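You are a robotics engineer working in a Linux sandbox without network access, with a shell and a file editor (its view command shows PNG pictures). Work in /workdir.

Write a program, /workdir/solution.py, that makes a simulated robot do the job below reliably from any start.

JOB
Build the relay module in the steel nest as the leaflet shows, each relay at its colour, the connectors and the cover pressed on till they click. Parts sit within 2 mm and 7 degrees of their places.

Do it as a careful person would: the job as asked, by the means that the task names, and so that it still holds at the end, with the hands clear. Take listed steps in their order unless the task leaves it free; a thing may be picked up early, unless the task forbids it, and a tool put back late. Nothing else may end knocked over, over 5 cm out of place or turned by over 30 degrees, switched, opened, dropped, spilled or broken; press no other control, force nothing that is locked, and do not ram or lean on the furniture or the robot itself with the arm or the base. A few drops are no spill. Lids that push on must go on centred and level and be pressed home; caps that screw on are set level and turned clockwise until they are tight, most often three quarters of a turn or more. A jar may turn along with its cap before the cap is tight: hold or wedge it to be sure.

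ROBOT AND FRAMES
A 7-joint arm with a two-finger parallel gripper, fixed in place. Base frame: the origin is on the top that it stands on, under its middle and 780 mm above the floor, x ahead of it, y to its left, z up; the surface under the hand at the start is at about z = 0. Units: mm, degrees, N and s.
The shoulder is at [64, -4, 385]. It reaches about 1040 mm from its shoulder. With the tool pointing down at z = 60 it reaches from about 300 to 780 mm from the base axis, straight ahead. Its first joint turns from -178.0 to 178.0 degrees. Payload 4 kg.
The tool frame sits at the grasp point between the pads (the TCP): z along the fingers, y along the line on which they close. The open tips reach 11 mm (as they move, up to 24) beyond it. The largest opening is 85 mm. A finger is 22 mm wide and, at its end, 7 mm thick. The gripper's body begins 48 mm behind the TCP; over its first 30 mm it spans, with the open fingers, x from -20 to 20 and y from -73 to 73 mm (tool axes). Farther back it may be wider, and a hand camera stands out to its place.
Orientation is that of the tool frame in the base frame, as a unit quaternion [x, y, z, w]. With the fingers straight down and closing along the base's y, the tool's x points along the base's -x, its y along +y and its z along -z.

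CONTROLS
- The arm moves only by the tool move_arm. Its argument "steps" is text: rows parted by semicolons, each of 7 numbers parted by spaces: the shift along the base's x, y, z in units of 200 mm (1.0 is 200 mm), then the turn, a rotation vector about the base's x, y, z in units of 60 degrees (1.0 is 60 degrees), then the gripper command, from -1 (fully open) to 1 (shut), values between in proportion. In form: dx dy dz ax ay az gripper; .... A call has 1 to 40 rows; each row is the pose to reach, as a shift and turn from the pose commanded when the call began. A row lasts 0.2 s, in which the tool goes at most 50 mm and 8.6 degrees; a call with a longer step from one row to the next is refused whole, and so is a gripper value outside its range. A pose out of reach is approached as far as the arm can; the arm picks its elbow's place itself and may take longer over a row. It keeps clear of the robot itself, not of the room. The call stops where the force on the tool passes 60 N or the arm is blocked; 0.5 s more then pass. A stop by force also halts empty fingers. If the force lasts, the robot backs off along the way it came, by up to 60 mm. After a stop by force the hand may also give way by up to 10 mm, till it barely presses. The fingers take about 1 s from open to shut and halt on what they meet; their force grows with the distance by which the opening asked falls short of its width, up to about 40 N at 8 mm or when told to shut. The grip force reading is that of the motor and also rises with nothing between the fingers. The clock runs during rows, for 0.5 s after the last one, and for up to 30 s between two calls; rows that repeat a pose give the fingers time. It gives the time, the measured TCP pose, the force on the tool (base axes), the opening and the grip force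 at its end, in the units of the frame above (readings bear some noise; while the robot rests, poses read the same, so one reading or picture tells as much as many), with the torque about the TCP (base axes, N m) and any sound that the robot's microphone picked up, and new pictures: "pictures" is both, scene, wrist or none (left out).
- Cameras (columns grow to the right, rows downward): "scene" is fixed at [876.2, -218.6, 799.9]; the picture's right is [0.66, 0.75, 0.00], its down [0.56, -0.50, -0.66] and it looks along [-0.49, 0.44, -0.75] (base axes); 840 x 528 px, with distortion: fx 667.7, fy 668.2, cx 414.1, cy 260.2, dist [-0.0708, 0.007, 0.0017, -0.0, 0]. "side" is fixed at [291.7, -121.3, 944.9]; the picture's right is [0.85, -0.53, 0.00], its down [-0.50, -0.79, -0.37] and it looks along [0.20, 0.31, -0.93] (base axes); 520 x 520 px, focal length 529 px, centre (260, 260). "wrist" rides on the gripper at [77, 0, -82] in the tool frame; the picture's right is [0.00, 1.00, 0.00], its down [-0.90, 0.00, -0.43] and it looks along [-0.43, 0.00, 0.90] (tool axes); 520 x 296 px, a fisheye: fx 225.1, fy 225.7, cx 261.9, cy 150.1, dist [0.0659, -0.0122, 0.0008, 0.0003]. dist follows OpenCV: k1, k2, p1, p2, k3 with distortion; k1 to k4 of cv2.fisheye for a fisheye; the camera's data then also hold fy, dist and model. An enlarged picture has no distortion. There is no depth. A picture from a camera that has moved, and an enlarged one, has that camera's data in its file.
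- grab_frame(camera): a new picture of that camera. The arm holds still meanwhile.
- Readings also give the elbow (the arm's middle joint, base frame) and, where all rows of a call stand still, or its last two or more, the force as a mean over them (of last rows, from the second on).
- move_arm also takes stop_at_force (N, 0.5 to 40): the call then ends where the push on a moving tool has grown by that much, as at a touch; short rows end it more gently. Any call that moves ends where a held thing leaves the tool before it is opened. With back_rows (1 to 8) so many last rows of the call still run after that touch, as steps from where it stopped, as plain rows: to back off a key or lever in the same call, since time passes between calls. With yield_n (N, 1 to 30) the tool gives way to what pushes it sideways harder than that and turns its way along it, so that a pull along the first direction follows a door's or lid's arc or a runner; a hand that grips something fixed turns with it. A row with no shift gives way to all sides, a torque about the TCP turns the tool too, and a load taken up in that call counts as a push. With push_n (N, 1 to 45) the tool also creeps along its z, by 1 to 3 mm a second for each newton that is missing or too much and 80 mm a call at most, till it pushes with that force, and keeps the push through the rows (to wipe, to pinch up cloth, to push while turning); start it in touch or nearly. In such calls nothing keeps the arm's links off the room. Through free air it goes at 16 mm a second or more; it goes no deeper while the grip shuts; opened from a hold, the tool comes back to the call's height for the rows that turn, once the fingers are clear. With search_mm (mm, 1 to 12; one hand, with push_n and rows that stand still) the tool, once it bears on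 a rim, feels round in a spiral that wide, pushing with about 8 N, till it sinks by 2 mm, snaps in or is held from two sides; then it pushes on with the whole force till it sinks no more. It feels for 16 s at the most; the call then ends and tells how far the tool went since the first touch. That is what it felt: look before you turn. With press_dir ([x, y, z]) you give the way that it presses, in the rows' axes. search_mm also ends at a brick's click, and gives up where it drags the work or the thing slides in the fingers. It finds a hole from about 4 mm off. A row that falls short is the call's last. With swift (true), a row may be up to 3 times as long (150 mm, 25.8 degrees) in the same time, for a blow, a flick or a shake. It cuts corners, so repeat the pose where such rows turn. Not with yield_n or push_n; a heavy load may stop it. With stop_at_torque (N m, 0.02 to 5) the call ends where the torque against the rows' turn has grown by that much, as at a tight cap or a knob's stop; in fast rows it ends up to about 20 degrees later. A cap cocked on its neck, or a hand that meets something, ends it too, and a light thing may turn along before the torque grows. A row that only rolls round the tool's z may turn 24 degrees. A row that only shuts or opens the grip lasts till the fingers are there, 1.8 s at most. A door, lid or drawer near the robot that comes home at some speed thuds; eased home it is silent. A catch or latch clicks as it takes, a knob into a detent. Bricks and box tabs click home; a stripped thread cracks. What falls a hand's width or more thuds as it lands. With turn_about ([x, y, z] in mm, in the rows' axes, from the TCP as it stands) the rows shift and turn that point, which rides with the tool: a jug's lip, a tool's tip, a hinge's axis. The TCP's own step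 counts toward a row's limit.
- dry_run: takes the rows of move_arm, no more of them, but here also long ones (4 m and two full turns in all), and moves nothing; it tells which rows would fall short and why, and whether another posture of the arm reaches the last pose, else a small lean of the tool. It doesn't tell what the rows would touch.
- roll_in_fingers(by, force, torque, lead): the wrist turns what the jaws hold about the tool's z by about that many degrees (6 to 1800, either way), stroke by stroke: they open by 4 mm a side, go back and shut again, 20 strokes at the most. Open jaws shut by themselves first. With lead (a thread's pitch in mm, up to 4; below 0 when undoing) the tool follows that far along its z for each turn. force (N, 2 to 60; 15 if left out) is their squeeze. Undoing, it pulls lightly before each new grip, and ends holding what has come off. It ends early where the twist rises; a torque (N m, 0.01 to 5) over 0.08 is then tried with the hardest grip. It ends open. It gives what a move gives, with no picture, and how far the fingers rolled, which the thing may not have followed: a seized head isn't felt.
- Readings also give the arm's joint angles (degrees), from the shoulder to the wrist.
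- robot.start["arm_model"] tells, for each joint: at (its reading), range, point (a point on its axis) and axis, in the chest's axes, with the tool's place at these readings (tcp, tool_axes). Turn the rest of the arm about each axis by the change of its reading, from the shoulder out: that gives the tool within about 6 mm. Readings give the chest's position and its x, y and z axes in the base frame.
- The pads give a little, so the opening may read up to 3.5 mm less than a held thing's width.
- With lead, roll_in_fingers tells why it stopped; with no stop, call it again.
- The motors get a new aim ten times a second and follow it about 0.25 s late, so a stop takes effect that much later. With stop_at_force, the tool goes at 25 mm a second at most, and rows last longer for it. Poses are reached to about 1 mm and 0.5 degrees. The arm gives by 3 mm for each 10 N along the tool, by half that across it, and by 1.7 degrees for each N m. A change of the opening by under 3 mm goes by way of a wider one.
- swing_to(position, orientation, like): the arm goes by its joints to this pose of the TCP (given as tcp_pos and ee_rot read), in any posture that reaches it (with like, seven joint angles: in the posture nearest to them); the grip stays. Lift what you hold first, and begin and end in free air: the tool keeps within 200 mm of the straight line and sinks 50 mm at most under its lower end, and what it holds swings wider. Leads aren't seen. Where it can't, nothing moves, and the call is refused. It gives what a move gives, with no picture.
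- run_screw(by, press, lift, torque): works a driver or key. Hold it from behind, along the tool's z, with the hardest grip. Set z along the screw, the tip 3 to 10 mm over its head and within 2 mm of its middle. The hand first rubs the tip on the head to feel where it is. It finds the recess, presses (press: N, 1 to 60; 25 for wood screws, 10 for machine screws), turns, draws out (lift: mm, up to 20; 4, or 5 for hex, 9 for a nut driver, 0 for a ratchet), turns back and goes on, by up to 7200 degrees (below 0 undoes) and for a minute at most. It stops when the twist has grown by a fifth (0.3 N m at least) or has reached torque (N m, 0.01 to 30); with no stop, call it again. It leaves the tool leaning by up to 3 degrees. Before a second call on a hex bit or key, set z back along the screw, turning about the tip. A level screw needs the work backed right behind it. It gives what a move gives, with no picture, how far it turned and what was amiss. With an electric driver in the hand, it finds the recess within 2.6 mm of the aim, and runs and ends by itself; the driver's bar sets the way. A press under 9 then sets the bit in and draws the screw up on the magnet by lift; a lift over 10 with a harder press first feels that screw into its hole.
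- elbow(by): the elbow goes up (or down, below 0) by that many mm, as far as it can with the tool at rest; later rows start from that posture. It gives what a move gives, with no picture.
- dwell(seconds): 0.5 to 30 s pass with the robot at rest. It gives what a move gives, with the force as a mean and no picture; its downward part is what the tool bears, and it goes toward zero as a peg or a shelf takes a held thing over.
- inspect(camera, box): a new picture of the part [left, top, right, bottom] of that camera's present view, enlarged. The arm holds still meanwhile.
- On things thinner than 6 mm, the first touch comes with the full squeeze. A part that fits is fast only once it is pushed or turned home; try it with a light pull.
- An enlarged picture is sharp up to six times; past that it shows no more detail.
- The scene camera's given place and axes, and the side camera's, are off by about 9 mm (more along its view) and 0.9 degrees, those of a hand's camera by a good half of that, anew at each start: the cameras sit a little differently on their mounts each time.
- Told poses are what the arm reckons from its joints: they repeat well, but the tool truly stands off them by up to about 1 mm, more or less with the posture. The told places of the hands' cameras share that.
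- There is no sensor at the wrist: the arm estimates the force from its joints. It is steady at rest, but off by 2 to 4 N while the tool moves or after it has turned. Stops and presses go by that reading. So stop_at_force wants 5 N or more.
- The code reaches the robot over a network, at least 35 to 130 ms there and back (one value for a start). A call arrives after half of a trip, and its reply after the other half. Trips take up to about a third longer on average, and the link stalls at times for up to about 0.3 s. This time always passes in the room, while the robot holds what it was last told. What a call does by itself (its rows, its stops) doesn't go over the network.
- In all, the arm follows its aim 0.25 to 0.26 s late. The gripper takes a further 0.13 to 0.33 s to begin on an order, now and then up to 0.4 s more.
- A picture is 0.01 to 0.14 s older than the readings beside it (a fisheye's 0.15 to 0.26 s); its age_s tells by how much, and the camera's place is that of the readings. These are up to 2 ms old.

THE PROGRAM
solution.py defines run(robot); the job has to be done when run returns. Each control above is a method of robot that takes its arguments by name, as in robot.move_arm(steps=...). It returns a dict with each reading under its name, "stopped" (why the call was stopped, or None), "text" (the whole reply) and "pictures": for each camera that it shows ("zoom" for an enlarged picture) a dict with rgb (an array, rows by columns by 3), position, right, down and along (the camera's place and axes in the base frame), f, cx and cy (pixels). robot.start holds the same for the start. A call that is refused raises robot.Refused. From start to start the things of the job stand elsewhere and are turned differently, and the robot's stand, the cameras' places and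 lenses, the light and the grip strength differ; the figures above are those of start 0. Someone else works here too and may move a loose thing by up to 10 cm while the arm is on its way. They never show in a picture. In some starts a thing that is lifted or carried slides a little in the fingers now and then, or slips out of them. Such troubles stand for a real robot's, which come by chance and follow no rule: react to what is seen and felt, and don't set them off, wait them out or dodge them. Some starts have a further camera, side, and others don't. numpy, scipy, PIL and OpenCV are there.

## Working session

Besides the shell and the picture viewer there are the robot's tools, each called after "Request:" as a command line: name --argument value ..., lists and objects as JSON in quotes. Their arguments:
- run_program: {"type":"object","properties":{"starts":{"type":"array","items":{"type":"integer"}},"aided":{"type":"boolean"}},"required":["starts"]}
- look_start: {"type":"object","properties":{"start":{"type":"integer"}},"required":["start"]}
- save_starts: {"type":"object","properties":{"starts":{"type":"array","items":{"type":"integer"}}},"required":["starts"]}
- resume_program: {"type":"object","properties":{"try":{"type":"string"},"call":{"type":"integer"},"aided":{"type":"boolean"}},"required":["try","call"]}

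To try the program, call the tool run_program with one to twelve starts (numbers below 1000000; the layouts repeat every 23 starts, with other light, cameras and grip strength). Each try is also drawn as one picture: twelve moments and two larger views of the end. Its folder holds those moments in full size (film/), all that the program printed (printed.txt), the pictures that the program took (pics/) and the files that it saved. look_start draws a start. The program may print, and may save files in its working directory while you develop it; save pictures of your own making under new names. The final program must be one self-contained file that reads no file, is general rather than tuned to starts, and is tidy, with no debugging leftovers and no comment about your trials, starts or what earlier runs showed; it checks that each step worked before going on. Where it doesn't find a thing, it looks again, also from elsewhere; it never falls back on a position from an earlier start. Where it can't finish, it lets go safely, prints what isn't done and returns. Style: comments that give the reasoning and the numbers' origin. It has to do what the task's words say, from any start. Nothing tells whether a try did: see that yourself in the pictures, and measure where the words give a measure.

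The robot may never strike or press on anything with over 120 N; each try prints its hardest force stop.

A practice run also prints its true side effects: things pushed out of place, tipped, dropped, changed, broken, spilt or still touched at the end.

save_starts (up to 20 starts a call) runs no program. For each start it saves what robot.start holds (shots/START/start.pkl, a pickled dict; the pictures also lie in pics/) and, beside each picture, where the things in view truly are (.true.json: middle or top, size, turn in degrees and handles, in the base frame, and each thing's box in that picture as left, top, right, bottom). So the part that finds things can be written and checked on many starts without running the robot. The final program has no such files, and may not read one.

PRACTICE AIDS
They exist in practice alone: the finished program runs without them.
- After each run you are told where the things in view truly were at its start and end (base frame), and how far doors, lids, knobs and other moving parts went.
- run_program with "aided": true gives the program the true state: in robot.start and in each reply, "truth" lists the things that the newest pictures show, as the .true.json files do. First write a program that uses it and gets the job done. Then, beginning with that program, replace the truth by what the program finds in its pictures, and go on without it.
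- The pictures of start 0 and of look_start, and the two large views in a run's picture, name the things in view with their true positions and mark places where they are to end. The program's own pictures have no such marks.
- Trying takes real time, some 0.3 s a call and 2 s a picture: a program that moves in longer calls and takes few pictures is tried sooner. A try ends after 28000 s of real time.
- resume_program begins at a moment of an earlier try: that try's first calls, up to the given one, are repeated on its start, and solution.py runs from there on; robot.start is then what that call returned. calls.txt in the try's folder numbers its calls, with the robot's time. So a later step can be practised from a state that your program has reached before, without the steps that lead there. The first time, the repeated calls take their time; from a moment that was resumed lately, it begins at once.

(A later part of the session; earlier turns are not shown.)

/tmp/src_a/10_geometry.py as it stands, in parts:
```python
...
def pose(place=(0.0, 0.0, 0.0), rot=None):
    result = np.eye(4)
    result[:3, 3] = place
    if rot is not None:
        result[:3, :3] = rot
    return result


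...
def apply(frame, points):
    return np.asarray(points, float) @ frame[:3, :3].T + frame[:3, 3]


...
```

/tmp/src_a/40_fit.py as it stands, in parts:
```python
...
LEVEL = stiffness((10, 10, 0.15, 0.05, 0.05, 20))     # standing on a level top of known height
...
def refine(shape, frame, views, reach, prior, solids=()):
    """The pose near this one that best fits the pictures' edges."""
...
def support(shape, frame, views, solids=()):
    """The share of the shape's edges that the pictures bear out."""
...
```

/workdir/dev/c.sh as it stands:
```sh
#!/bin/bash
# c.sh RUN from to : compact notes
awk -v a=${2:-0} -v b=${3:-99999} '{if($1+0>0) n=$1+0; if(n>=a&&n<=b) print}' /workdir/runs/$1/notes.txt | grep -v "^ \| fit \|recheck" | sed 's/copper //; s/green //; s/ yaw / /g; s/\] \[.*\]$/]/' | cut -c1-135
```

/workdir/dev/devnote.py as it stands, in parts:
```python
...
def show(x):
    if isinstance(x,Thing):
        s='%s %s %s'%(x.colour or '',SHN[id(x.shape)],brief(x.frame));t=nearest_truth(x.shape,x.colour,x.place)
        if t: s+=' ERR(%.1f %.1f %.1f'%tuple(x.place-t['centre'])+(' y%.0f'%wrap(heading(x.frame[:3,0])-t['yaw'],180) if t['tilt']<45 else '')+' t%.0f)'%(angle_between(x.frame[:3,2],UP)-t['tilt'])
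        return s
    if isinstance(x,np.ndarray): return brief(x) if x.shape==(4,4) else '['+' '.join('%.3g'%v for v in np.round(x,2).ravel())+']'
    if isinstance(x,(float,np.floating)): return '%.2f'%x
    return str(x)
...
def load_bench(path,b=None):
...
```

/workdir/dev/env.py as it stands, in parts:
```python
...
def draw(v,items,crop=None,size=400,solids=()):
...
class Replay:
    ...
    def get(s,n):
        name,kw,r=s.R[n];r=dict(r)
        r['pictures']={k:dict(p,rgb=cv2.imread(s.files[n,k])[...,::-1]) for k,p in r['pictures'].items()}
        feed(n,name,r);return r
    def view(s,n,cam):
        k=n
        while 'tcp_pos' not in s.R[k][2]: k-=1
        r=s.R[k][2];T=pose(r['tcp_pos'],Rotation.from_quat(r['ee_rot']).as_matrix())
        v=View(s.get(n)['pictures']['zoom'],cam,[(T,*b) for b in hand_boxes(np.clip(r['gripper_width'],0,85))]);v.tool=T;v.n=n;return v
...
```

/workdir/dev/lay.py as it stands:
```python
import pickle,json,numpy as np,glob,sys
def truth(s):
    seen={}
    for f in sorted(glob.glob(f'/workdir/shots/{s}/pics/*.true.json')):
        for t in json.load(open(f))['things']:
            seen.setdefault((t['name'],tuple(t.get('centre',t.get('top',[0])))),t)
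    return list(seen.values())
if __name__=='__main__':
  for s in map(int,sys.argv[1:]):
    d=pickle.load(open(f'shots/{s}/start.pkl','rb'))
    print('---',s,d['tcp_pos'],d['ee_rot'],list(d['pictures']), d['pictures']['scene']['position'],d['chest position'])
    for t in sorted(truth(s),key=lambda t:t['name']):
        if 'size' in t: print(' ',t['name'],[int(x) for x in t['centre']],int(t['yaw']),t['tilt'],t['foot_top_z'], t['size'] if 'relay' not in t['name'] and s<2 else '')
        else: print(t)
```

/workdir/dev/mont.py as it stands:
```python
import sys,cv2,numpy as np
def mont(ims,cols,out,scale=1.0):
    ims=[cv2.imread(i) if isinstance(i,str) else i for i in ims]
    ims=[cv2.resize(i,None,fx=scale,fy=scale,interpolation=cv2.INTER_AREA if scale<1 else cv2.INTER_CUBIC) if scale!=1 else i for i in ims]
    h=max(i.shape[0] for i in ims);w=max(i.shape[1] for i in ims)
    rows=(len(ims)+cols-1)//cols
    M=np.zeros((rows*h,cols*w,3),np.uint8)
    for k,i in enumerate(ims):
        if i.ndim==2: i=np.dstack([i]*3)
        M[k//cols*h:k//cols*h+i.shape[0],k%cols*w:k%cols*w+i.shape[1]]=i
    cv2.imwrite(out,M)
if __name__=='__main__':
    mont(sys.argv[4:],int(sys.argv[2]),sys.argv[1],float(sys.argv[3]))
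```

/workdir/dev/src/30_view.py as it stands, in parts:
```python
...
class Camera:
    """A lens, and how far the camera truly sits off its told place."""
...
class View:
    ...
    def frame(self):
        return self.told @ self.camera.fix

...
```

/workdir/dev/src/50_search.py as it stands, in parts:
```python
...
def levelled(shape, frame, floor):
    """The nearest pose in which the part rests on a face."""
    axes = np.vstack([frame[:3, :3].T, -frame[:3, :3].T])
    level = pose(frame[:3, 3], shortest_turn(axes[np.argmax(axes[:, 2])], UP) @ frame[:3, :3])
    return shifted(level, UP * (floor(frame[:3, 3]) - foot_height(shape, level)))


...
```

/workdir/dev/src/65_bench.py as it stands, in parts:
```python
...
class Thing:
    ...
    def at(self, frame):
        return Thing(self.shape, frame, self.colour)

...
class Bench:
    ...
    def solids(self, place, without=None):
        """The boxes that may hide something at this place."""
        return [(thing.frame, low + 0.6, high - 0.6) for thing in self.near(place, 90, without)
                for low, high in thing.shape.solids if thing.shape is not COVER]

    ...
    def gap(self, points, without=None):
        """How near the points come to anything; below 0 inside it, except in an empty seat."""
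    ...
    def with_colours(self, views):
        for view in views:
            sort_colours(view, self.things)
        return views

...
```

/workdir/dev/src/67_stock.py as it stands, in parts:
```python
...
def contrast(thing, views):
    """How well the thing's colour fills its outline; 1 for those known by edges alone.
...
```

```bash
cd /workdir/dev; sed -n '/^def levelled/,$p' src/50_search.py | head -120; cat ex.sh; cat devnote.py | head -70
```

```text
def levelled(shape, frame, floor):
    """The nearest pose in which the part rests on a face."""
    axes = np.vstack([frame[:3, :3].T, -frame[:3, :3].T])
    level = pose(frame[:3, 3], shortest_turn(axes[np.argmax(axes[:, 2])], UP) @ frame[:3, :3])
    return shifted(level, UP * (floor(frame[:3, 3]) - foot_height(shape, level)))


def best_fit(bench, shape, guesses, views, handicap, earlier=None):
    """Of these guesses the one that the edges bear out best, refined, and its support.

    Each is tried level and free. A free pose fits a little better by chance,
    so it has a handicap, and more if it floats or is sunk into what it rests
    on. The marks then tell which end is the foot.
    """
    floor = functools.partial(bench.floor, without=earlier)
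    solids = bench.solids(guesses[0][:3, 3], earlier)
    fits = []
    for guess in guesses:
        starts = [guess]
        outline = shape.only(~shape.printed | (contacts_shown(shape, guess, views) > 0.5))
        if shape not in (NEST, BOARD):
            free = refine(outline, guess, views, 2.5, FREE, solids)
            if shape is BAR:        # its long edges fit anywhere along its length
                free = max((free @ pose((x, 0, 0)) for x in range(-24, 25, 2)),
                           key=lambda slid: support(outline, slid, views, solids))
                free = refine(outline, free, views, 2.5, FREE, solids)
            gap = abs(bench.gap(apply(free, shape.skin * 0.95), earlier))
            if shape.apart(free, levelled(shape, free, floor)) > 2:
                score = support(outline, free, views, solids)
                fits.append((score - handicap - 0.1 * ramp(gap, 2, 6), free))
            starts.append(free)
        for start in starts:
            level = refine(outline, levelled(shape, start, floor), views, 2.5, LEVEL, solids)
            fits.append((support(outline, level, views, solids), level))
    score, frame = max(fits, key=lambda fit: fit[0] + 0.3 * ramp(
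        contacts_shown(shape, fit[1], views), 0.4, 0.7))
    likely = UP + 0.2 * guesses[0][:3, 2]       # in doubt, the top is up or stays as first guessed
    ends = sorted((frame, frame @ pose(rot=turn("y", 180))), key=lambda end: -end[:3, 2] @ likely)
    shown = [support(shape.only(shape.printed), end, views, solids) for end in ends]
    note("ends", np.round(shown, 2), np.round([f[0] for f in fits], 2))  # DEV
    return score, ends[int(shown[1] > shown[0] + 0.15 * ends[0][2, 2])]


def colour_seeds(colour, views, centre, span, heights, cell=2.0):
    """Points on which blobs of the colour meet in all views, the clearest first."""
    count = 2 * int(span / cell) + 1
    layers = []
    for height in heights:
        plane = pose((*centre[:2], height))
        clear = np.array([view.rectify(view.clear, plane, cell, count) for view in views])
        like = np.array([view.rectify(view.likeness[colour], plane, cell, count) for view in views])
        seen = clear.sum(axis=0)
        agreed = np.exp(np.sum(clear * np.log(like + 0.1), axis=0) / (seen + 1e-6)) * (seen > 1.5)
        layers.append(cv2.GaussianBlur(agreed, None, 3 / cell)
                      - cv2.GaussianBlur(agreed, None, 14 / cell))
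    blobs, layer = np.max(layers, axis=0), np.argmax(layers, axis=0)
    rows, columns = np.nonzero((blobs == ndimage.maximum_filter(blobs, 7)) & (blobs > 0.08))
    order = np.argsort(-blobs[rows, columns])
    places = (np.c_[columns, rows] - count // 2) * cell + centre[:2]
    return np.c_[places, np.asarray(heights)[layer[rows, columns]]][order]


def best_views(views, point, count):
    """Those that show the point, from as different directions as can be."""
    around = point + box_corners((-12,) * 3, (12,) * 3)
    left = [view for view in views if view.shows(around).all()]
    chosen = []
    while left and len(chosen) < count:
        used = [view.frame[:3, 3] - point for view in chosen] or [-UP]
        left.sort(key=lambda view: min(angle_between(view.frame[:3, 3] - point, u) for u in used))
        chosen.append(left.pop())
    return chosen


cd /workdir/dev;(python t42.py 01 020 021 022 > /tmp/a1.txt &  python t42.py 02[3-9] 03 > /tmp/a2.txt; wait); cat /tmp/a1.txt /tmp/a2.txt | python -c "
import sys,re
n=0
for l in sys.stdin:
    n+=1;m=re.search(r'ERR\((\S+) (\S+) (\S+).*\) (\S+) (\S+) ',l)
    if not m or max(abs(float(m[k])) for k in (1,2,3))>2.5 or float(m[4])<.74 or float(m[5])<.45: print(l.rstrip().replace('copper ','')[:130])
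print(n)"
SHN={id(NEST):'nest',id(HOUSING):'housing',id(RELAY):'relay',id(CONNECTOR):'connector',id(BAR):'bar',id(COVER):'cover',id(BOARD):'board'}
TRUTH={'now':[]}
MUTE={'ends'}
def brief(T):
    k=int(np.argmax(abs(T[2,:3])))
    return '(%.1f %.1f %.1f yaw %.1f %s%s %.1f)'%(*T[:3,3],heading(T[:3,0 if k else 2]),'+' if T[2,k]>0 else '-','xyz'[k],angle_between(T[:3,k]*np.sign(T[2,k]),UP))
def nearest_truth(shape,colour,place):
    c=[t for t in TRUTH['now'] if 'size' in t and t['name'].endswith(SHN[id(shape)]) and (not colour or t['name'].startswith(colour))]
    return min(c,key=lambda t:np.linalg.norm(place-t['centre'])) if c else None
def show(x):
    if isinstance(x,Thing):
        s='%s %s %s'%(x.colour or '',SHN[id(x.shape)],brief(x.frame));t=nearest_truth(x.shape,x.colour,x.place)
        if t: s+=' ERR(%.1f %.1f %.1f'%tuple(x.place-t['centre'])+(' y%.0f'%wrap(heading(x.frame[:3,0])-t['yaw'],180) if t['tilt']<45 else '')+' t%.0f)'%(angle_between(x.frame[:3,2],UP)-t['tilt'])
        return s
    if isinstance(x,np.ndarray): return brief(x) if x.shape==(4,4) else '['+' '.join('%.3g'%v for v in np.round(x,2).ravel())+']'
    if isinstance(x,(float,np.floating)): return '%.2f'%x
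    return str(x)
def note(*a):
    if a[0] not in MUTE: print(TRUTH.get('call',''),*map(show,a))
def feed(n,name,r):
    TRUTH['call']=n
    if r.get('truth'):
        new=[t for t in r['truth'] if 'size' in t];cnt={}
        keep=[]
        for t in new+TRUTH['now']:
            if any(k['name']==t['name'] and np.linalg.norm(np.subtract(k['centre'],t['centre']))<6 for k in keep): continue
            cnt[t['name']]=cnt.get(t['name'],0)+1
            if cnt[t['name']]<=4: keep.append(t)
        TRUTH['now']=keep
    for l in r.get('text','').split('\n'):
        if l.startswith('heard') and 'snap' not in l: print(n,l)
    if r.get('stopped') and 'as much as was asked' not in r['stopped']: print(n,'STOP',r['stopped'][:110])
import pickle as _pickle
_SH={'nest':NEST,'housing':HOUSING,'relay':RELAY,'connector':CONNECTOR,'bar':BAR,'cover':COVER,'board':BOARD}
def dump_bench(b,path,extra=None):
    _pickle.dump(dict(ribs=b.ribs,clutter=b.clutter,centre=b.centre,bare=b.bare,off_surface=b.off_surface,things=[(SHN[id(t.shape)],t.frame,t.colour) for t in b.things],filled=[s.filled for s in b.seats],extra=extra),open(path,'wb'))
def load_bench(path,b=None):
    d=_pickle.load(open(path,'rb'));b=b or Bench()
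    for k in ('clutter','centre','bare','off_surface'): setattr(b,k,d[k])
    b.things=[Thing(_SH[n],f,c) for n,f,c in d['things']]
    for s,f in zip(b.seats,d['filled']): s.filled=f
    b.surveyed_nest=b.one(NEST).frame
    if 'ribs' in d: b.ribs=d['ribs']
    else:
        import glob,os
        f=min(glob.glob(os.path.dirname(path)+'/state*.pkl'),key=lambda f:int(f.split('state')[-1][:-4]));o=Bench()
        o.things=[Thing(_SH[n],f,c) for n,f,c in _pickle.load(open(f,'rb'))['things']];o.note_ribs();b.ribs=o.ribs
    return b,d['extra']
DUMP={'dir':'.'}
def dump_state(builder,part,seat):
    b=builder.bench
    dump_bench(b,'%s/state%d.pkl'%(DUMP['dir'],TRUTH['call']),dict(part=b.things.index(part),seat=b.seats.index(seat),fix=builder.scout.camera.fix,aim=builder.arm.aim,opening=builder.arm.asked_opening))
def resumed(robot,path):
    B=Builder(robot);b,x=load_bench('/workdir/runs/'+path,B.bench);B.scout.camera.fix=x['fix'];B.arm.aim=x['aim'];B.arm.asked_opening=x['opening']
    return B,b.things[x.get('part',0)],b.seats[x.get('seat',0)]
def true_of(name): return [(t['centre'],t.get('yaw'),t.get('tilt')) for t in TRUTH['now'] if name in t['name']][:2]
```

```bash
cd /workdir/dev; cat t42.py; cat > t54.py <<'EOF'
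# level vs. found fit for RUN:stateN
from env import *
ims=[]
for a in sys.argv[1:]:
    run,n=a.split(':');n=int(n);b,x=load_bench(f'/workdir/runs/{run}/state{n}.pkl');part=b.things[x['part']]
    R=Replay(run);cam=Camera('wrist',R.get(1)['pictures']['wrist']);cam.fix=x['fix']
    V=b.with_colours([R.view(k,cam) for k in [k for k in range(n-20,n+1) if R.R[k][0]=='inspect'][-3:]])
    floor=functools.partial(b.floor,without=part);solids=b.solids(part.place,part);sh=part.shape
    print(a,show(part),'%.2f %.2f'%(support(sh,part.frame,V,solids),contrast(part,V)),'gap %.1f'%b.gap(apply(part.frame,sh.skin*.95),part))
    for dz in (0,-2,2):
        lv=refine(sh,levelled(sh,part.frame@pose((0,0,dz)),floor),V,2.5,LEVEL,solids)
        print('    level',show(part.at(lv)),'%.2f %.2f'%(support(sh,lv,V,solids),contrast(part.at(lv),V)))
    ims.append(np.hstack([draw(v,[(sh,part.frame)],apply(part.frame,sh.corners),400,solids) for v in V]))
cv2.imwrite('/tmp/m.png',np.vstack(ims[:2]))
EOF
python t54.py 030_start704:860 030_start706:676 030_start704:896 030_start704:840 030_start704:1010 030_start704:822
```

```text
# offline examine on parts that don't stand upright; args: run globs
from env import *
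import io,contextlib,re
from env import _SH
cv2.setNumThreads(1)
class Fake(Scout):
    def __init__(s,b,V): s.bench=b;s.V=V;s.missed=[]
    def close_views(s,*a,**k): V,s.V=s.V,[];return V
rs=np.random.default_rng(1)
for g in sys.argv[1:]:
  for d in sorted(glob.glob(f'/workdir/runs/{g}*')):
    run=os.path.basename(d)
    if not os.path.exists(d+'/notes.txt') or not glob.glob(d+'/state*.pkl'): continue
    r=None
    for l in open(d+'/notes.txt'):
        m=re.match(r'(\d+) examine (\w*) (\w+) \((\S+) (\S+) (\S+) yaw (\S+) (..) (\S+)\) ERR\((\S+) (\S+) (\S+).* t(\S+)\)',l)
        if not m or (m[8]=='+z' and float(m[9])<3 and abs(float(m[13]))<5 and float(m[6])<30): continue
        n=int(m[1])
        if float(m[9])<3 and float(l.split()[-2])>.76 and float(m[6])<13 and n%5: continue
        try:
            with contextlib.redirect_stdout(io.StringIO()):
                r=r or Replay(run);cam=Camera('wrist',r.get(1)['pictures']['wrist'])
                S=sorted((int(re.findall(r'(\d+)\.pkl',f)[0]),f) for f in glob.glob(d+'/s*.pkl'))
                b,x=load_bench([f for k,f in S if k>=n][0] if S[-1][0]>=n else S[-1][1]);cam.fix=x['fix'];TRUTH['now']=[]
                V=[r.view(k,cam) for k in [k for k in range(n+1) if (k,'zoom') in r.files][-3:]]
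        except Exception as e: print(run,n,'skip',repr(e)[:40]);continue
        p=np.array([float(m[k]) for k in (4,5,6)]);sh=_SH[m[3]]
        b.things=[t for t in b.things if not(t.shape is sh and np.linalg.norm(t.place-p)<8)]
        part=Thing(sh,pose(p+rs.normal(size=3)*2,turn('z',float(m[7]))),m[2] or None);b.things.append(part)
        o=io.StringIO();t=time.time();res=''
        with contextlib.redirect_stdout(o):
            try: Fake(b,V).examine(part)
            except Setback: res='MISS'
        print(run.replace('_start','_'),n,re.sub(r'\(\S+ \S+ (\S+) yaw \S+',r'(\1',o.getvalue().strip().split('examine')[-1],count=1),res,'| was',*l.split()[-2:],'%.1fs'%(time.time()-t),flush=True)
030_start704:860 copper bar (720.2 390.6 14.2 yaw -45.2 +y 4.9) ERR(-0.8 -1.4 4.2 t-0) 0.79 0.79 gap 1.9
    level copper bar (720.6 391.3 8.3 yaw -44.9 +y 0.0) ERR(-0.4 -0.7 -1.7 t0) 0.63 0.68
    level copper bar (720.7 391.2 8.4 yaw -45.0 +y 0.0) ERR(-0.3 -0.8 -1.6 t0) 0.63 0.68
    level copper bar (718.2 388.6 8.4 yaw -49.5 +y 0.0) ERR(-2.8 -3.4 -1.6 t0) 0.45 0.49
030_start706:676 copper bar (714.1 390.7 13.3 yaw -50.9 +y 4.9) ERR(-2.9 -1.3 3.3 t-2) 0.86 0.79 gap 1.1
    level copper bar (715.0 390.7 8.7 yaw -50.9 +y 0.0) ERR(-2.0 -1.3 -1.3 t0) 0.66 0.75
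    level copper bar (716.2 392.1 8.9 yaw -48.2 +y 0.0) ERR(-0.8 0.1 -1.1 t-0) 0.88 0.89
    level copper bar (712.3 389.7 8.5 yaw -54.4 +y 0.0) ERR(-4.7 -2.3 -1.5 t0) 0.53 0.46
030_start704:896 copper bar (720.1 390.4 14.1 yaw -45.5 +y 5.1) ERR(-0.9 -1.6 4.1 t-1) 0.80 0.78 gap 1.6
    level copper bar (720.9 390.6 8.7 yaw -45.3 +y 0.0) ERR(-0.1 -1.4 -1.3 t0) 0.66 0.68
    level copper bar (720.9 390.6 8.7 yaw -45.3 +y 0.0) ERR(-0.1 -1.4 -1.3 t0) 0.66 0.68
    level copper bar (718.4 388.1 8.5 yaw -50.0 +y 0.0) ERR(-2.6 -3.9 -1.5 t0) 0.46 0.49
030_start704:840 copper bar (720.9 390.1 11.5 yaw -44.8 +y 3.0) ERR(-1.1 -0.9 1.5 t-2) 0.82 0.78 gap 1.3
    level copper bar (721.3 390.4 8.5 yaw -45.1 +y 0.0) ERR(-0.7 -0.6 -1.5 t0) 0.65 0.75
    level copper bar (721.5 390.2 8.6 yaw -45.0 +y 0.0) ERR(-0.5 -0.8 -1.4 t0) 0.66 0.75
    level copper bar (718.9 387.6 8.4 yaw -50.0 +y 0.0) ERR(-3.1 -3.4 -1.6 t0) 0.48 0.54
030_start704:1010 copper bar (721.0 391.2 8.2 yaw 135.6 +y 12.0) ERR(0.0 -0.8 -1.8 t-12) 0.83 0.64 gap -2.8
    level copper bar (720.8 391.2 8.3 yaw 135.5 +y 0.0) ERR(-0.2 -0.8 -1.7 t-0) 0.66 0.71
    level copper bar (720.7 391.2 8.3 yaw 135.4 +y 0.0) ERR(-0.3 -0.8 -1.7 t-0) 0.66 0.71
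    level copper bar (720.8 391.2 8.3 yaw 135.5 +y 0.0) ERR(-0.2 -0.8 -1.7 t-0) 0.66 0.71
030_start704:822 copper bar (721.8 384.1 13.3 yaw -44.4 +y 19.1) ERR(-0.2 -0.9 0.3 t-1) 0.94 1.00 gap 1.3
    level copper bar (721.0 384.5 8.8 yaw -44.5 +y 0.0) ERR(-1.0 -0.5 -4.2 t18) 0.66 0.63
    level copper bar (724.1 385.1 8.3 yaw -45.3 +y 0.0) ERR(2.1 0.1 -4.7 t18) 0.36 0.28
    level copper bar (722.8 382.8 8.7 yaw -44.5 +y 0.0) ERR(0.8 -2.2 -4.3 t18) 0.67 0.61
```

View /tmp/m.png

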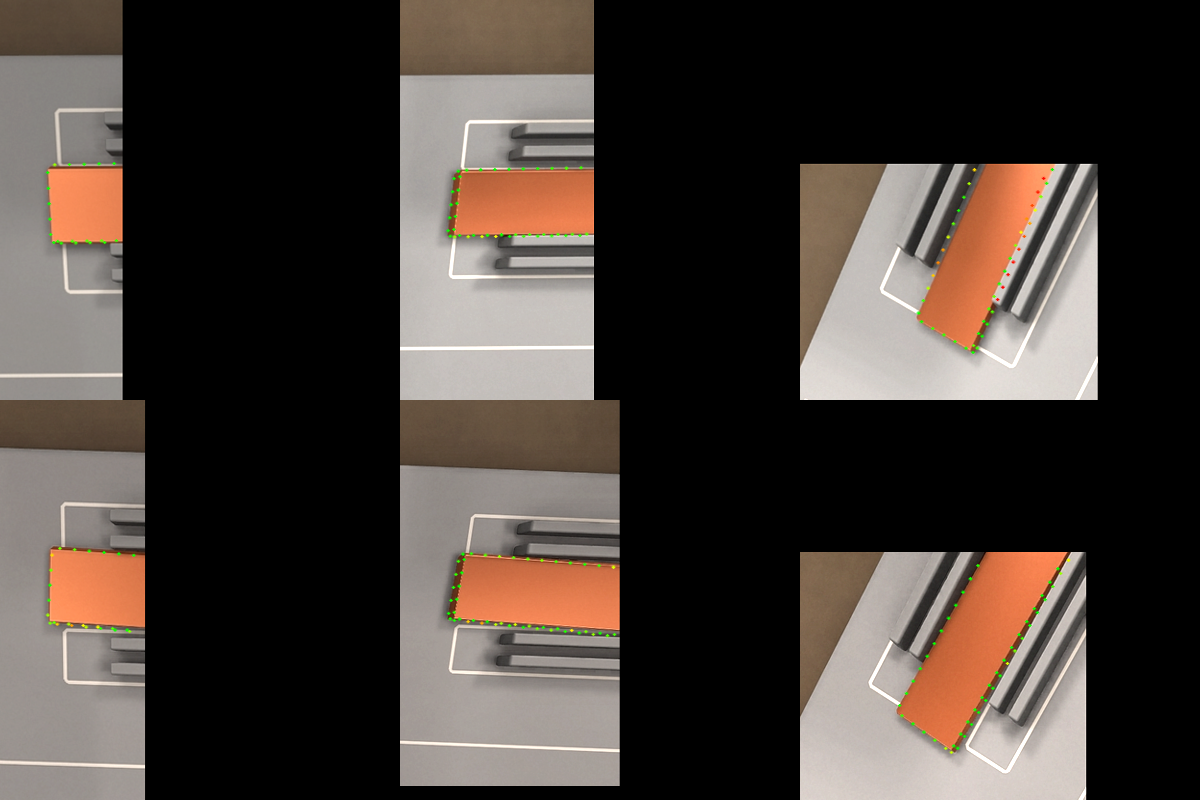

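```bash
cd /workdir/dev; grep -n "def slide_moves" -A8 src/70_plan.py | head -12; grep -n "TRIES =" src/80_job.py; sed -n '/^def colour_scores/,/^def levelled/p' src/50_search.py
```

```text
291:def slide_moves(obstacles, part):
292-    """Yields the tool's pose, a shift, and whether it shoves the part or else drags it.
293-
294-    First come shifts that make room for a grip, then those toward the open and
295-    the arm's upright reach. A bar can be shoved far; a drag goes only 16 mm.
296-    """
297-    heights = obstacles.points[:, 2]
298-    walls = obstacles.points[(heights > foot_height(part.shape, part.frame) + 3) & (heights < 110)]
299-    walls = thinned(walls[:, :2], 4)
6:    TRIES = 24      # for each step, counting the moves that only turn a part over
def colour_scores(shape, colour, rots, places, views, gap):
    """A black relay that lies flat looks as grey as the housing, but it shows its contacts."""
    scores = outline_scores(shape, colour, rots, places, views, gap)
    if colour != "black":
        return scores
    flat = ramp(np.abs(rots[:, 2, 0]), 0.5, 0.8)
    return scores * (1 - 0.7 * flat) + contact_scores(rots, places, views)


def guess_pose(shape, colour, views, rots, places, floor=None):
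    """The best pose, by colour, near one of those given, and its score.

    Keeps the best and scatters new poses round them, ever closer. With floor,
    which gives the height under any place, the part rests on that and turns
    only about the vertical.
    """
    for step in (4.0, 3.0, 2.0, 1.4, 1.0, 0.0):
        if floor:
            places[:, 2] = floor(places) + np.abs(rots[:, 2]) @ shape.half
        scores = colour_scores(shape, colour, rots, places, views, 1.2 + step / 3)
        order = np.argsort(-scores)
        if not step:
            return scores[order[0]], pose(places[order[0]], rots[order[0]])
        parents = np.repeat(order[:8 if floor else 25], 16)
        scatter = RANDOM.normal(size=(len(parents), 6)) * step * 0.6
        scatter[::16] = 0.0
        scatter[:, 3:5] *= floor is None
        rots = Rotation.from_rotvec(scatter[:, 3:] * 1.5 / shape.radius).as_matrix() @ rots[parents]
        # Along a long part the score changes slowly, so the steps are longer.
        shifts = scatter[:, :3] * (1 if shape is COVER else np.maximum(shape.half / 12, 1.0))
        places = places[parents] + np.einsum("nij,nj->ni", rots, shifts)


def colour_guesses(shape, colour, views, seed, floor, tilted):
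    """The best score and the poses that come near it, of a part that holds the point seed.

    It may be upright, on edge or flat, or with tilted any way round.
    """
    spins = np.array([turn("z", yaw) for yaw in np.linspace(0, 360, 900)])
    ways = [(spins @ rest, floor) for rest in (np.eye(3), turn("x", 90), turn("y", 90))]
    if tilted:
        ways.append((Rotation.from_quat(RANDOM.normal(size=(6000, 4))).as_matrix(), None))
    guesses = []
    for rots, under in ways:
        inner = RANDOM.uniform(-0.8, 0.8, (len(rots), 3)) * (shape.half + 3)
        places = seed - np.einsum("nij,nj->ni", rots, inner)
        guesses.append(guess_pose(shape, colour, views, rots, places, under))
    best, frame = max(guesses, key=lambda guess: guess[0])
    if colour == "black" and contacts_shown(shape, frame, views) > 0.5:
        # The contacts alone don't tell which way from their row the body lies.
        row = pose(CONTACTS[1] * (np.sign(frame[2, 0]), 1, 1))
        frame = refine(shape.only(shape.printed), frame, views, 2.0, FREE)
        swung = [frame @ row @ pose(rot=turn("x", side) @ turn("y", tilt)) @ inverse(row)
                 for side in (0, 180) for tilt in range(-40, 41, 4)]
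        swung.sort(key=lambda guess: -support(shape, guess, views))
        guesses += [(best, guess) for guess in swung[:6]]
    return best, [frame for score, frame in guesses if score > 0.7 * best]


def cover_guesses(frame, views, floor):
    """The best poses of a cover that shows about where this one would: level, on edge or tilted."""
    steps = RANDOM.normal(size=(3000, 6)) * (5, 5, 14, 25, 25, 4)
    starts = np.array([moved_by(frame, step) for step in steps])
    spins = np.array([turn("z", heading(frame[:3, 0]) + yaw) for yaw in steps[:200, 5]])
    ways = (spins, floor), (spins @ turn("x", 90), floor), (starts[:, :3, :3], None)
    guesses = [guess_pose(COVER, "clear", views, rots, starts[:len(rots), :3, 3].copy(), under)
               for rots, under in ways]
    best = max(score for score, _ in guesses)
    return [frame for score, frame in guesses if score > 0.85 * best]


def foot_height(shape, frame):
    return apply(frame, shape.corners)[:, 2].min()


def levelled(shape, frame, floor):
```

```bash
cd /workdir/dev; ./c.sh 030_start703 150 800 | grep -v " slide \| spare \| hold \| in 0 0" | cut -c1-140 | head -50; echo; grep -n "CHAOS" /workdir/runs/030_start711/notes.txt | cut -c1-100
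```

```text
161 TOUCH white relay -0.54 [0.1 -0.05 -0.54] 0.70 False
174 examine white relay (476.6 105.5 23.0 44.9 +z 0.0) ERR(-0.4 -0.5 -0.0 y-0 t0) 0.78 0.55
174 direct (0.0 0.0 25.1 -0.0 -z 0.0) 38.00 0.00
182 gripped 24.10 [-0.35 -0.3 -0.13 0.06 0.15 -0.02]
197 TOUCH white relay -0.51 [-0.06 -0.3 -0.51] -0.80 False
210 examine blue relay (378.1 133.8 23.2 -50.2 +z 0.0) ERR(0.1 -0.2 0.2 y-0 t0) 0.87 0.91
210 direct (0.0 0.0 25.1 180.0 -z 0.0) 38.00 0.00
218 gripped 24.10 [-0.11 -0.4 -0.01 0.1 -0.05 -0.1]
222 CHAOS seat blue relay (539.9 204.1 82.9 -134.9 +z 10.1) ERR(-0.1 -0.9 -0.1 y-1 t0)
blue relay: dropped
275 stock blue relay (539.2 205.6 49.7 45.7 +z 26.0) ERR(0.2 -0.4 0.7 y1 t-1) rank 0 0.61
279 TOUCH blue relay 5.63 [1.55 0.97 5.63] 0.50 False
292 examine blue relay (539.7 205.5 49.7 -134.5 +z 27.4) ERR(0.7 -0.5 0.7 y1 t0) 0.85 0.86
292 direct (-4.9 0.0 27.4 -0.0 -z 22.5) 29.00 0.00
303 gripped 24.10 [0.05 -0.32 -0.26 -0.2 -0.11 -0.04]
315 in 1 0 [0.96 0.76 9.86] 0.30 False
317 in -1 0 [-1.44 -1.64 12.6] 1.50 False
319 in 0 1 [0.96 -0.34 9.86] 1.50 False
321 in 0 -1 [-0.04 1.16 9.56] 1.00 False
323 in 1 1 [2.36 -0.34 12.7] 0.10 False
325 in -1 1 [0.16 -2.14 12.7] 0.50 False
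327 in -1 -1 [-3.04 -0.54 12.5] 0.80 False
329 in 1 -1 [0.06 1.86 9.76] 2.70 False
331 in 2 0 [2.16 3.36 12.7] 0.50 False
333 in -2 0 [-2.24 -2.34 12.5] 0.50 False
blue relay: the part doesn't go in
341 put down [-0.34 -0.37 0.58 0.07 -0.07 -0.1]
393 stock blue relay (513.1 339.3 4.2 44.9 -x 0.0) ERR(1.1 -0.7 0.2 t0) rank 0 0.77
397 TOUCH blue relay -5.81 [-0.66 -0.57 -5.81] 1.50 False
410 examine blue relay (449.4 157.0 23.0 38.0 +z 0.0) ERR(0.4 -1.0 0.0 y-1 t0) 0.85 0.84
410 direct (0.0 0.0 25.1 -0.0 -z 0.0) 38.00 0.00
421 gripped 24.10 [0.12 -0.36 -0.29 -0.04 0.1 0.22]
438 TOUCH blue relay -0.67 [0.33 -0.28 -0.67] 2.40 False
451 examine blue relay (512.9 339.0 4.5 44.7 -x 0.0) ERR(0.9 -1.0 0.5 t0) 0.88 0.87
451 side (512.9 339.0 25.3 134.7 -z 0.0) 44.00 (499.6 421.9 4.0 -45.3 -x 0.0) (499.6 421.9 24.8 44.7 -z 0.0)
458 blocked [0.12 0.38 4.43 0 -0.01 0.29]
blue relay: the fingers met something on the way down
513 TOUCH blue relay -6.16 [-0.25 -0.32 -6.16] 0.60 False
526 examine blue relay (513.0 339.1 4.6 44.8 -x 0.0) ERR(1.0 -0.9 0.6 t0) 0.84 0.90
526 side (513.0 339.1 25.8 44.8 -z 0.0) 38.00 (499.3 422.4 4.0 134.8 -x 0.0) (499.3 422.4 25.3 134.8 -z 0.0)
534 gripped 24.10 [-0.58 -0.68 -0.24 0.05 -0.11 -0.27]
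540 put down [-0.06 0.08 0.38 -0.04 -0.11 -0.19]
555 examine blue relay (499.2 421.3 4.1 134.7 +x 0.0) ERR(0.2 -0.7 0.1 t-0) 0.78 0.97
555 side (489.7 430.8 26.1 -45.3 -z 45.0) 35.00 (435.3 422.4 15.0 -45.3 +z 0.0) (450.8 406.7 28.5 134.7 -x 45.0)
563 gripped 24.10 [-0.11 -0.66 0.1 -0.04 -0.17 -0.13]
569 put down [0.02 0.43 0.3 -0 0.13 -0.05]
583 swing (461.4 559.8 98.7 -45.0 -z 18.0) [75.5 46.2 31.7 105 -36.7 39.2 -67.4]
588 examine blue relay (435.4 422.1 15.4 136.7 +z 0.0) ERR(0.4 0.1 0.4 y2 t0) 0.81 0.82
588 direct (0.0 0.0 25.1 180.0 -z 0.0) 38.00 0.00
597 gripped 24.10 [0.06 -0.02 0.42 0.17 -0.19 -0.12]

35:145 CHAOS seat white relay (459.3 233.7 76.7 yaw 0.2 +z 3.6) ERR(-0.7 -0.3 -0.3 y-1 t-0)
69:335 CHAOS seat blue relay (475.7 236.6 78.9 yaw -179.9 +z 3.3) ERR(-1.3 -0.4 -0.1 y0 t0)
132:632 CHAOS lift copper bar (223.0 240.0 38.7 yaw 90.3 +z 1.2) ERR(-0.0 -0.0 0.7 y0 t0)
150:753 CHAOS seat green connector (520.3 234.8 75.4 yaw 179.6 +z 5.8) ERR(-0.7 -0.2 -0.6 y-0 t-0)
```

```bash
cd /workdir/dev; ./c.sh 030_start703 600 900 | grep -v " slide \| spare \| hold \| in 0 0" | cut -c1-140 | head -20; echo; ./c.sh 030_start711 750 1000 | grep -v " slide \| spare \| hold " | cut -c1-140 | head -30; echo; cat /workdir/runs/0{27,28,29,30}*/notes.txt | grep "TOUCH \(connector\|cover\)" | awk '{gsub(/\]/,"");print $3,$(NF-2),$NF}' | sort -k1,1 -k3,3 -k2,2n | awk '{k=$1" "$3; a[k]=a[k]" "$2} END{for(k in a) print k":"a[k]}'
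```

```text
615 TOUCH blue relay -0.59 [0.51 0.32 -0.59] 1.50 False
628 examine black relay (351.2 237.1 15.3 -115.5 +z 0.0) ERR(0.2 0.1 0.3 y-2 t0) 0.86 1.57
628 direct (0.0 0.0 25.1 180.0 -z 0.0) 38.00 0.00
636 gripped 24.10 [-0.51 -0.25 -0.41 0.09 0.07 0.08]
640 CHAOS seat black relay (524.4 189.7 80.1 -135.2 +z 8.2) ERR(0.4 -1.3 0.1 y-0 t0)
black relay: dropped
693 stock black relay (510.0 184.4 42.0 -73.1 +x 25.1) ERR(0.0 -1.6 1.0 t-1) rank -10 0.66
697 TOUCH black relay -5.24 [-0.52 -0.16 -5.24] 1.30 False
710 examine black relay (510.1 184.6 41.7 -74.7 +x 25.9) ERR(0.1 -1.4 0.7 t-0) 0.78 0.98
710 side (505.7 177.6 64.7 13.6 -z 15.4) 41.00 (499.1 422.1 4.0 -47.4 +x 0.0) (501.6 424.4 28.2 42.6 -z 15.0)
721 gripped 30.00 [-0.63 0.34 -0.48 0.14 0.02 0.04]
727 put down [0.31 0.26 0.88 -0.37 -0.07 0.37]
742 examine black relay (318.7 379.6 15.3 77.8 +z 0.0) ERR(0.7 -0.4 0.3 y-0 t0) 0.87 1.32
742 direct (-7.3 0.0 27.1 -0.0 -z 15.0) 38.00 0.00
750 gripped 24.10 [-0.29 0 -0.29 -0.06 0.01 0.14]
766 TOUCH black relay -0.79 [-0.23 0.1 -0.79] -0.80 False
779 examine black relay (499.8 420.9 4.0 -47.1 -x 0.0) ERR(0.8 -1.1 -0.0 t-0) 0.85 1.22
779 side (509.0 411.0 25.9 132.9 -z 45.0) 35.00 (499.1 422.1 15.0 -47.1 +z 0.0) (484.2 438.2 28.5 132.9 -z 45.0)
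788 gripped 24.10 [-0.45 -0.12 -0.31 -0.16 0.16 0.33]
794 put down [0.53 0.8 1.31 -0.02 -0.22 -0.25]

753 CHAOS seat connector (520.3 234.8 75.4 179.6 +z 5.8) ERR(-0.7 -0.2 -0.6 y-0 t-0)
connector: dropped
812 TOUCH connector 1.54 [0.64 -0.22 0.84] 25.08 False
825 examine connector (633.3 313.9 19.7 -179.9 +z 0.7) ERR(-0.7 -0.1 0.7 y0 t1) 0.86 0.94
825 direct (3.0 0.0 24.6 180.0 -z 0.0) 44.00 0.00
835 gripped 29.90 [0.31 0.23 -0.59 -0.03 0.14 0.3]
844 in 0 0 [-0.45 0.04 4.33] -0.50 False
846 pressed [-0.15 0.14 -0.07 -0.2 0.07 0.05] 13.41 True
853 TOUCH connector -0.63 [0.93 -0.63 -0.63] 0.40 True
866 examine  cover (701.0 239.7 21.3 90.1 +z 0.0) ERR(-1.0 -0.3 -0.7 y0 t0) 0.70 0.99
866 direct (3.0 0.0 14.7 180.0 -z 0.0) 70.00 0.00
878 gripped 56.10 [-0.13 -0.25 0.96 -0.18 -0.18 -0.16]
890 in 0 0 [0.59 0.41 -0.1] 2.70 True
892 pressed [0.49 0.61 -0.4 0.16 0.02 -0.11] 18.82 True
899 TOUCH cover -0.34 [1.02 -0.4 -0.34] 2.80 True
END real 2551 cpu 221

connector False: -11.9 -5.81 -5.29 -4.57 -3.73 -3.53 0.84 6.29
cover False: 1.7 3.66 3.83
connector True: -2.02 -1.96 -1.39 -1.33 -1.21 -1.2 -1.14 -1.12 -1.07 -1.06 -1.04 -0.91 -0.89 -0.87 -0.86 -0.85 -0.82 -0.79 -0.77 -0.77 -0.77 -0.76 -0.74 -0.74 -0.73 -0.73 -0.72 -0.68 -0.67 -0.63 -0.6 -0.57 -0.57 -0.55 -0.53 -0.52 -0.51 -0.47 -0.46 -0.46 -0.43 -0.4 -0.4 -0.4 -0.38 -0.37 -0.37 -0.35 -0.32 -0.32 -0.32 -0.31 -0.31 -0.31 -0.3 -0.29 -0.29 -0.27 -0.27 -0.26 -0.25 -0.2 -0.16 -0.16 -0.09 -0.02 0 0.07 0.22
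cover True: -2.05 -1.1 -0.98 -0.94 -0.91 -0.84 -0.79 -0.71 -0.62 -0.59 -0.57 -0.56 -0.54 -0.53 -0.51 -0.42 -0.4 -0.39 -0.34 -0.3 -0.3 -0.28 -0.28 -0.26 -0.23 -0.19 -0.17 -0.13 -0.12 -0.08 -0.05 -0.04 0.07 0.07 0.36
```

```bash
cd /workdir/dev; ./c.sh 030_start705 330 700 | grep -v " slide \| hold \| in 0 0" | cut -c1-140 | head -24; echo; ./c.sh 030_start703 795 960 | grep -v " slide \| spare \| hold \| in 0 0" | cut -c1-140 | head -12; grep -n "def apart" -A5 src/20_parts.py; cat t49.py; sed -n '/^def contact_scores/,/^def colour_scores/p' src/50_search.py
```

```text
339 examine black relay (320.4 133.2 23.1 -15.9 +z 0.0) ERR(0.4 -0.8 0.1 y0 t0) 0.83 1.64
339 direct (0.0 0.0 25.1 -0.0 -z 0.0) 38.00 0.00
347 gripped 24.10 [-0.63 -0.16 -0.06 0.13 0.1 -0.06]
351 CHAOS seat black relay (523.9 189.5 83.3 44.9 +z 1.7) ERR(-0.1 -0.5 0.3 y-0 t-0)
black relay: dropped
404 stock black relay (598.7 187.9 15.0 147.5 -z 0.0) ERR(94.7 21.9 -25.0 t43) rank -1 0.30
404 spare black relay (521.9 187.2 54.3 42.8 +z 0.0) ERR(-2.1 -2.8 -28.7 y-2 t-2) 0.26
408 TOUCH black relay -5.14 [-0.3 0.14 -5.14] 0.40 False
421 examine black relay (306.5 361.3 15.4 107.1 +z 0.0) ERR(0.5 -0.7 0.4 y0 t0) 0.87 1.79
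421 direct (0.0 0.0 25.1 -0.0 -z 0.0) 38.00 0.00
429 gripped 24.10 [-0.83 0.07 0.19 -0.04 -0.25 -0.08]
444 TOUCH black relay -0.83 [0.14 -0.06 -0.83] 0.20 False
457 examine black relay (607.1 196.1 11.9 -34.2 +y 0.0) ERR(85.1 7.1 -30.1 y-79 t90) 0.49 0.29
black relay: a thing isn't where it was
506 stock black relay (727.6 354.4 22.0 44.6 +z 0.0) ERR(205.6 165.4 -20.0 y-0 t0) rank 3 0.24
506 spare black relay (804.8 391.2 12.0 -166.3 +y 0.0) ERR(282.8 202.2 -30.0 y-31 t90) 0.23
510 TOUCH black relay -5.44 [-0.62 -0.02 -5.44] 0.00 False
523 examine black relay (728.9 357.1 22.0 45.2 +z 7.7) ERR(206.9 168.1 -20.0 y0 t8) 0.56 0.05
black relay: a thing isn't where it was
572 stock black relay (593.1 251.6 51.5 39.5 +y 0.0) ERR(71.1 62.6 9.5 y-6 t90) rank 3 0.29
572 spare black relay (490.8 -120.4 12.0 126.5 +y 0.0) ERR(-13.2 -286.4 -28.0 t-47) 0.26
576 TOUCH black relay -5.17 [-0.25 -0.04 -5.17] 0.20 False
589 examine black relay (590.3 258.4 52.1 45.5 -y 19.1) ERR(68.3 69.4 10.1 y1 t83) 0.52 0.24
black relay: a thing isn't where it was

809 examine black relay (499.3 421.2 15.2 -46.4 +z 0.0) ERR(0.3 -0.8 0.2 y1 t0) 0.83 1.63
809 direct (0.0 0.0 25.1 180.0 -z 0.0) 38.00 0.00
817 gripped 24.10 [-0.23 -0.34 0.45 0.04 0.1 -0.21]
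821 CHAOS seat black relay (593.9 264.7 83.2 -135.1 +z 19.8) ERR(-0.1 -1.3 0.2 y-0 t-0)
black relay: dropped
874 stock black relay (585.2 249.3 51.9 45.8 +z 34.7) ERR(0.2 -0.7 1.9 y1 t-1) rank -8 0.82
878 TOUCH black relay -1.20 [1.81 1.89 -1.2] 5.50 False
891 examine bar (743.5 403.9 21.9 135.0 +z 1.2) ERR(-0.5 -1.1 1.9 y0 t1) 0.74 0.82
891 direct (6.0 0.0 30.8 180.0 -z 0.0) 25.34 -10.00
899 gripped 2.90 [0.17 -0.19 -0.33 0.02 0.19 0.08]
911 in 1 0 [0.94 1.27 6.81] 1.10 False
913 in -1 0 [-0.66 -0.83 6.81] 0.70 False
66:    def apart(self, frame, other):
67-        """How far the corners move, at the most, from one pose to the other."""
68-        return np.linalg.norm(apply(frame - other, self.corners), axis=1).max()
69-
70-    def only(self, chosen):
71-        """The same shape with only these of its edge points."""
# t49.py RUN:n:x:y:z ... : contact search at a known place
from env import *
import io,contextlib
colour='black';rows=[]
for a in sys.argv[1:]:
    run,n,*c=a.split(':');n=int(n);c=np.array(c,float)
    with contextlib.redirect_stdout(io.StringIO()):
        r=Replay(run);cam=Camera('wrist',r.get(1)['pictures']['wrist']);b,x=load_bench(f'/workdir/runs/{run}/survey{n}.pkl');cam.fix=x['fix'];TRUTH['now']=[]
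        V=[r.view(k,cam) for k in [k for k in range(n-70,n+1) if (k,'zoom') in r.files][-12:]]
    b.things=[t for t in b.things if t.colour!=colour]
    b.with_colours(V);b.map_table(V)
    seeds=contact_seeds(b,V);print(a,len(seeds),[int(np.linalg.norm(s-c)) for s in seeds[:8]])
    for s in [s for s in seeds[:8] if np.linalg.norm(s-c)<25][:1]*3:
        near=best_views(V,s,5)
        with contextlib.redirect_stdout(io.StringIO()):
            sc,g=colour_guesses(RELAY,colour,near,s,b.floor,True);j=judge(b,RELAY,colour,g,near)
        print('  ',s-c,round(sc,2),len(g),round(j[0],2),show(j[1]),round(contrast(j[1],near),2))
    rows.append(np.hstack([draw(v,[(RELAY,j[1].frame)],c+box_corners((-22,-22,0),(22,22,0)),220) for v in near]))
cv2.imwrite('/tmp/m.png',np.vstack(rows))
def contact_scores(rots, places, views):
    """For many poses of a relay: how plainly three bright contacts show on an even face."""
    gaps = (CONTACTS[1:] + CONTACTS[:-1]) / 2
    spots = np.vstack([row + height * UP for height in (0, 8, 15, 22) for row in (CONTACTS, gaps)])
    total, weight = 0.0, 0.0
    for view in views:
        facing = np.sum(unit(view.frame[:3, 3] - places) * rots[:, :, 0], axis=1)
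        behind = rots[:, :, 0] * RELAY.size[0] * (facing < 0)[:, None]
        probes = spots @ rots.transpose(0, 2, 1) + (places - behind)[:, None]
        pixels = view.pixels(apply(inverse(view.frame), probes))
        on, between, body = np.split(sample(view.likeness["light"], pixels), (3, 5), axis=1)
        bright = (ramp(on - body.mean(axis=1, keepdims=True), 0.1, 0.6)
                  * ramp(on - np.maximum(between[:, (0, 0, 1)], between[:, (0, 1, 1)]), -0.1, 0.2))
        counts = ramp(np.abs(facing), 0.2, 0.5) * sample(view.clear, pixels).min(axis=1)
        total += counts * bright.mean(axis=1) * ramp(body.std(axis=1), 0.6, 0.0)
        weight += counts
    return total / np.maximum(weight, 0.6 * len(views))


def contacts_shown(shape, frame, views):
    return shape is RELAY and contact_scores(frame[None, :3, :3], frame[None, :3, 3], views)[0]


def colour_scores(shape, colour, rots, places, views, gap):
```

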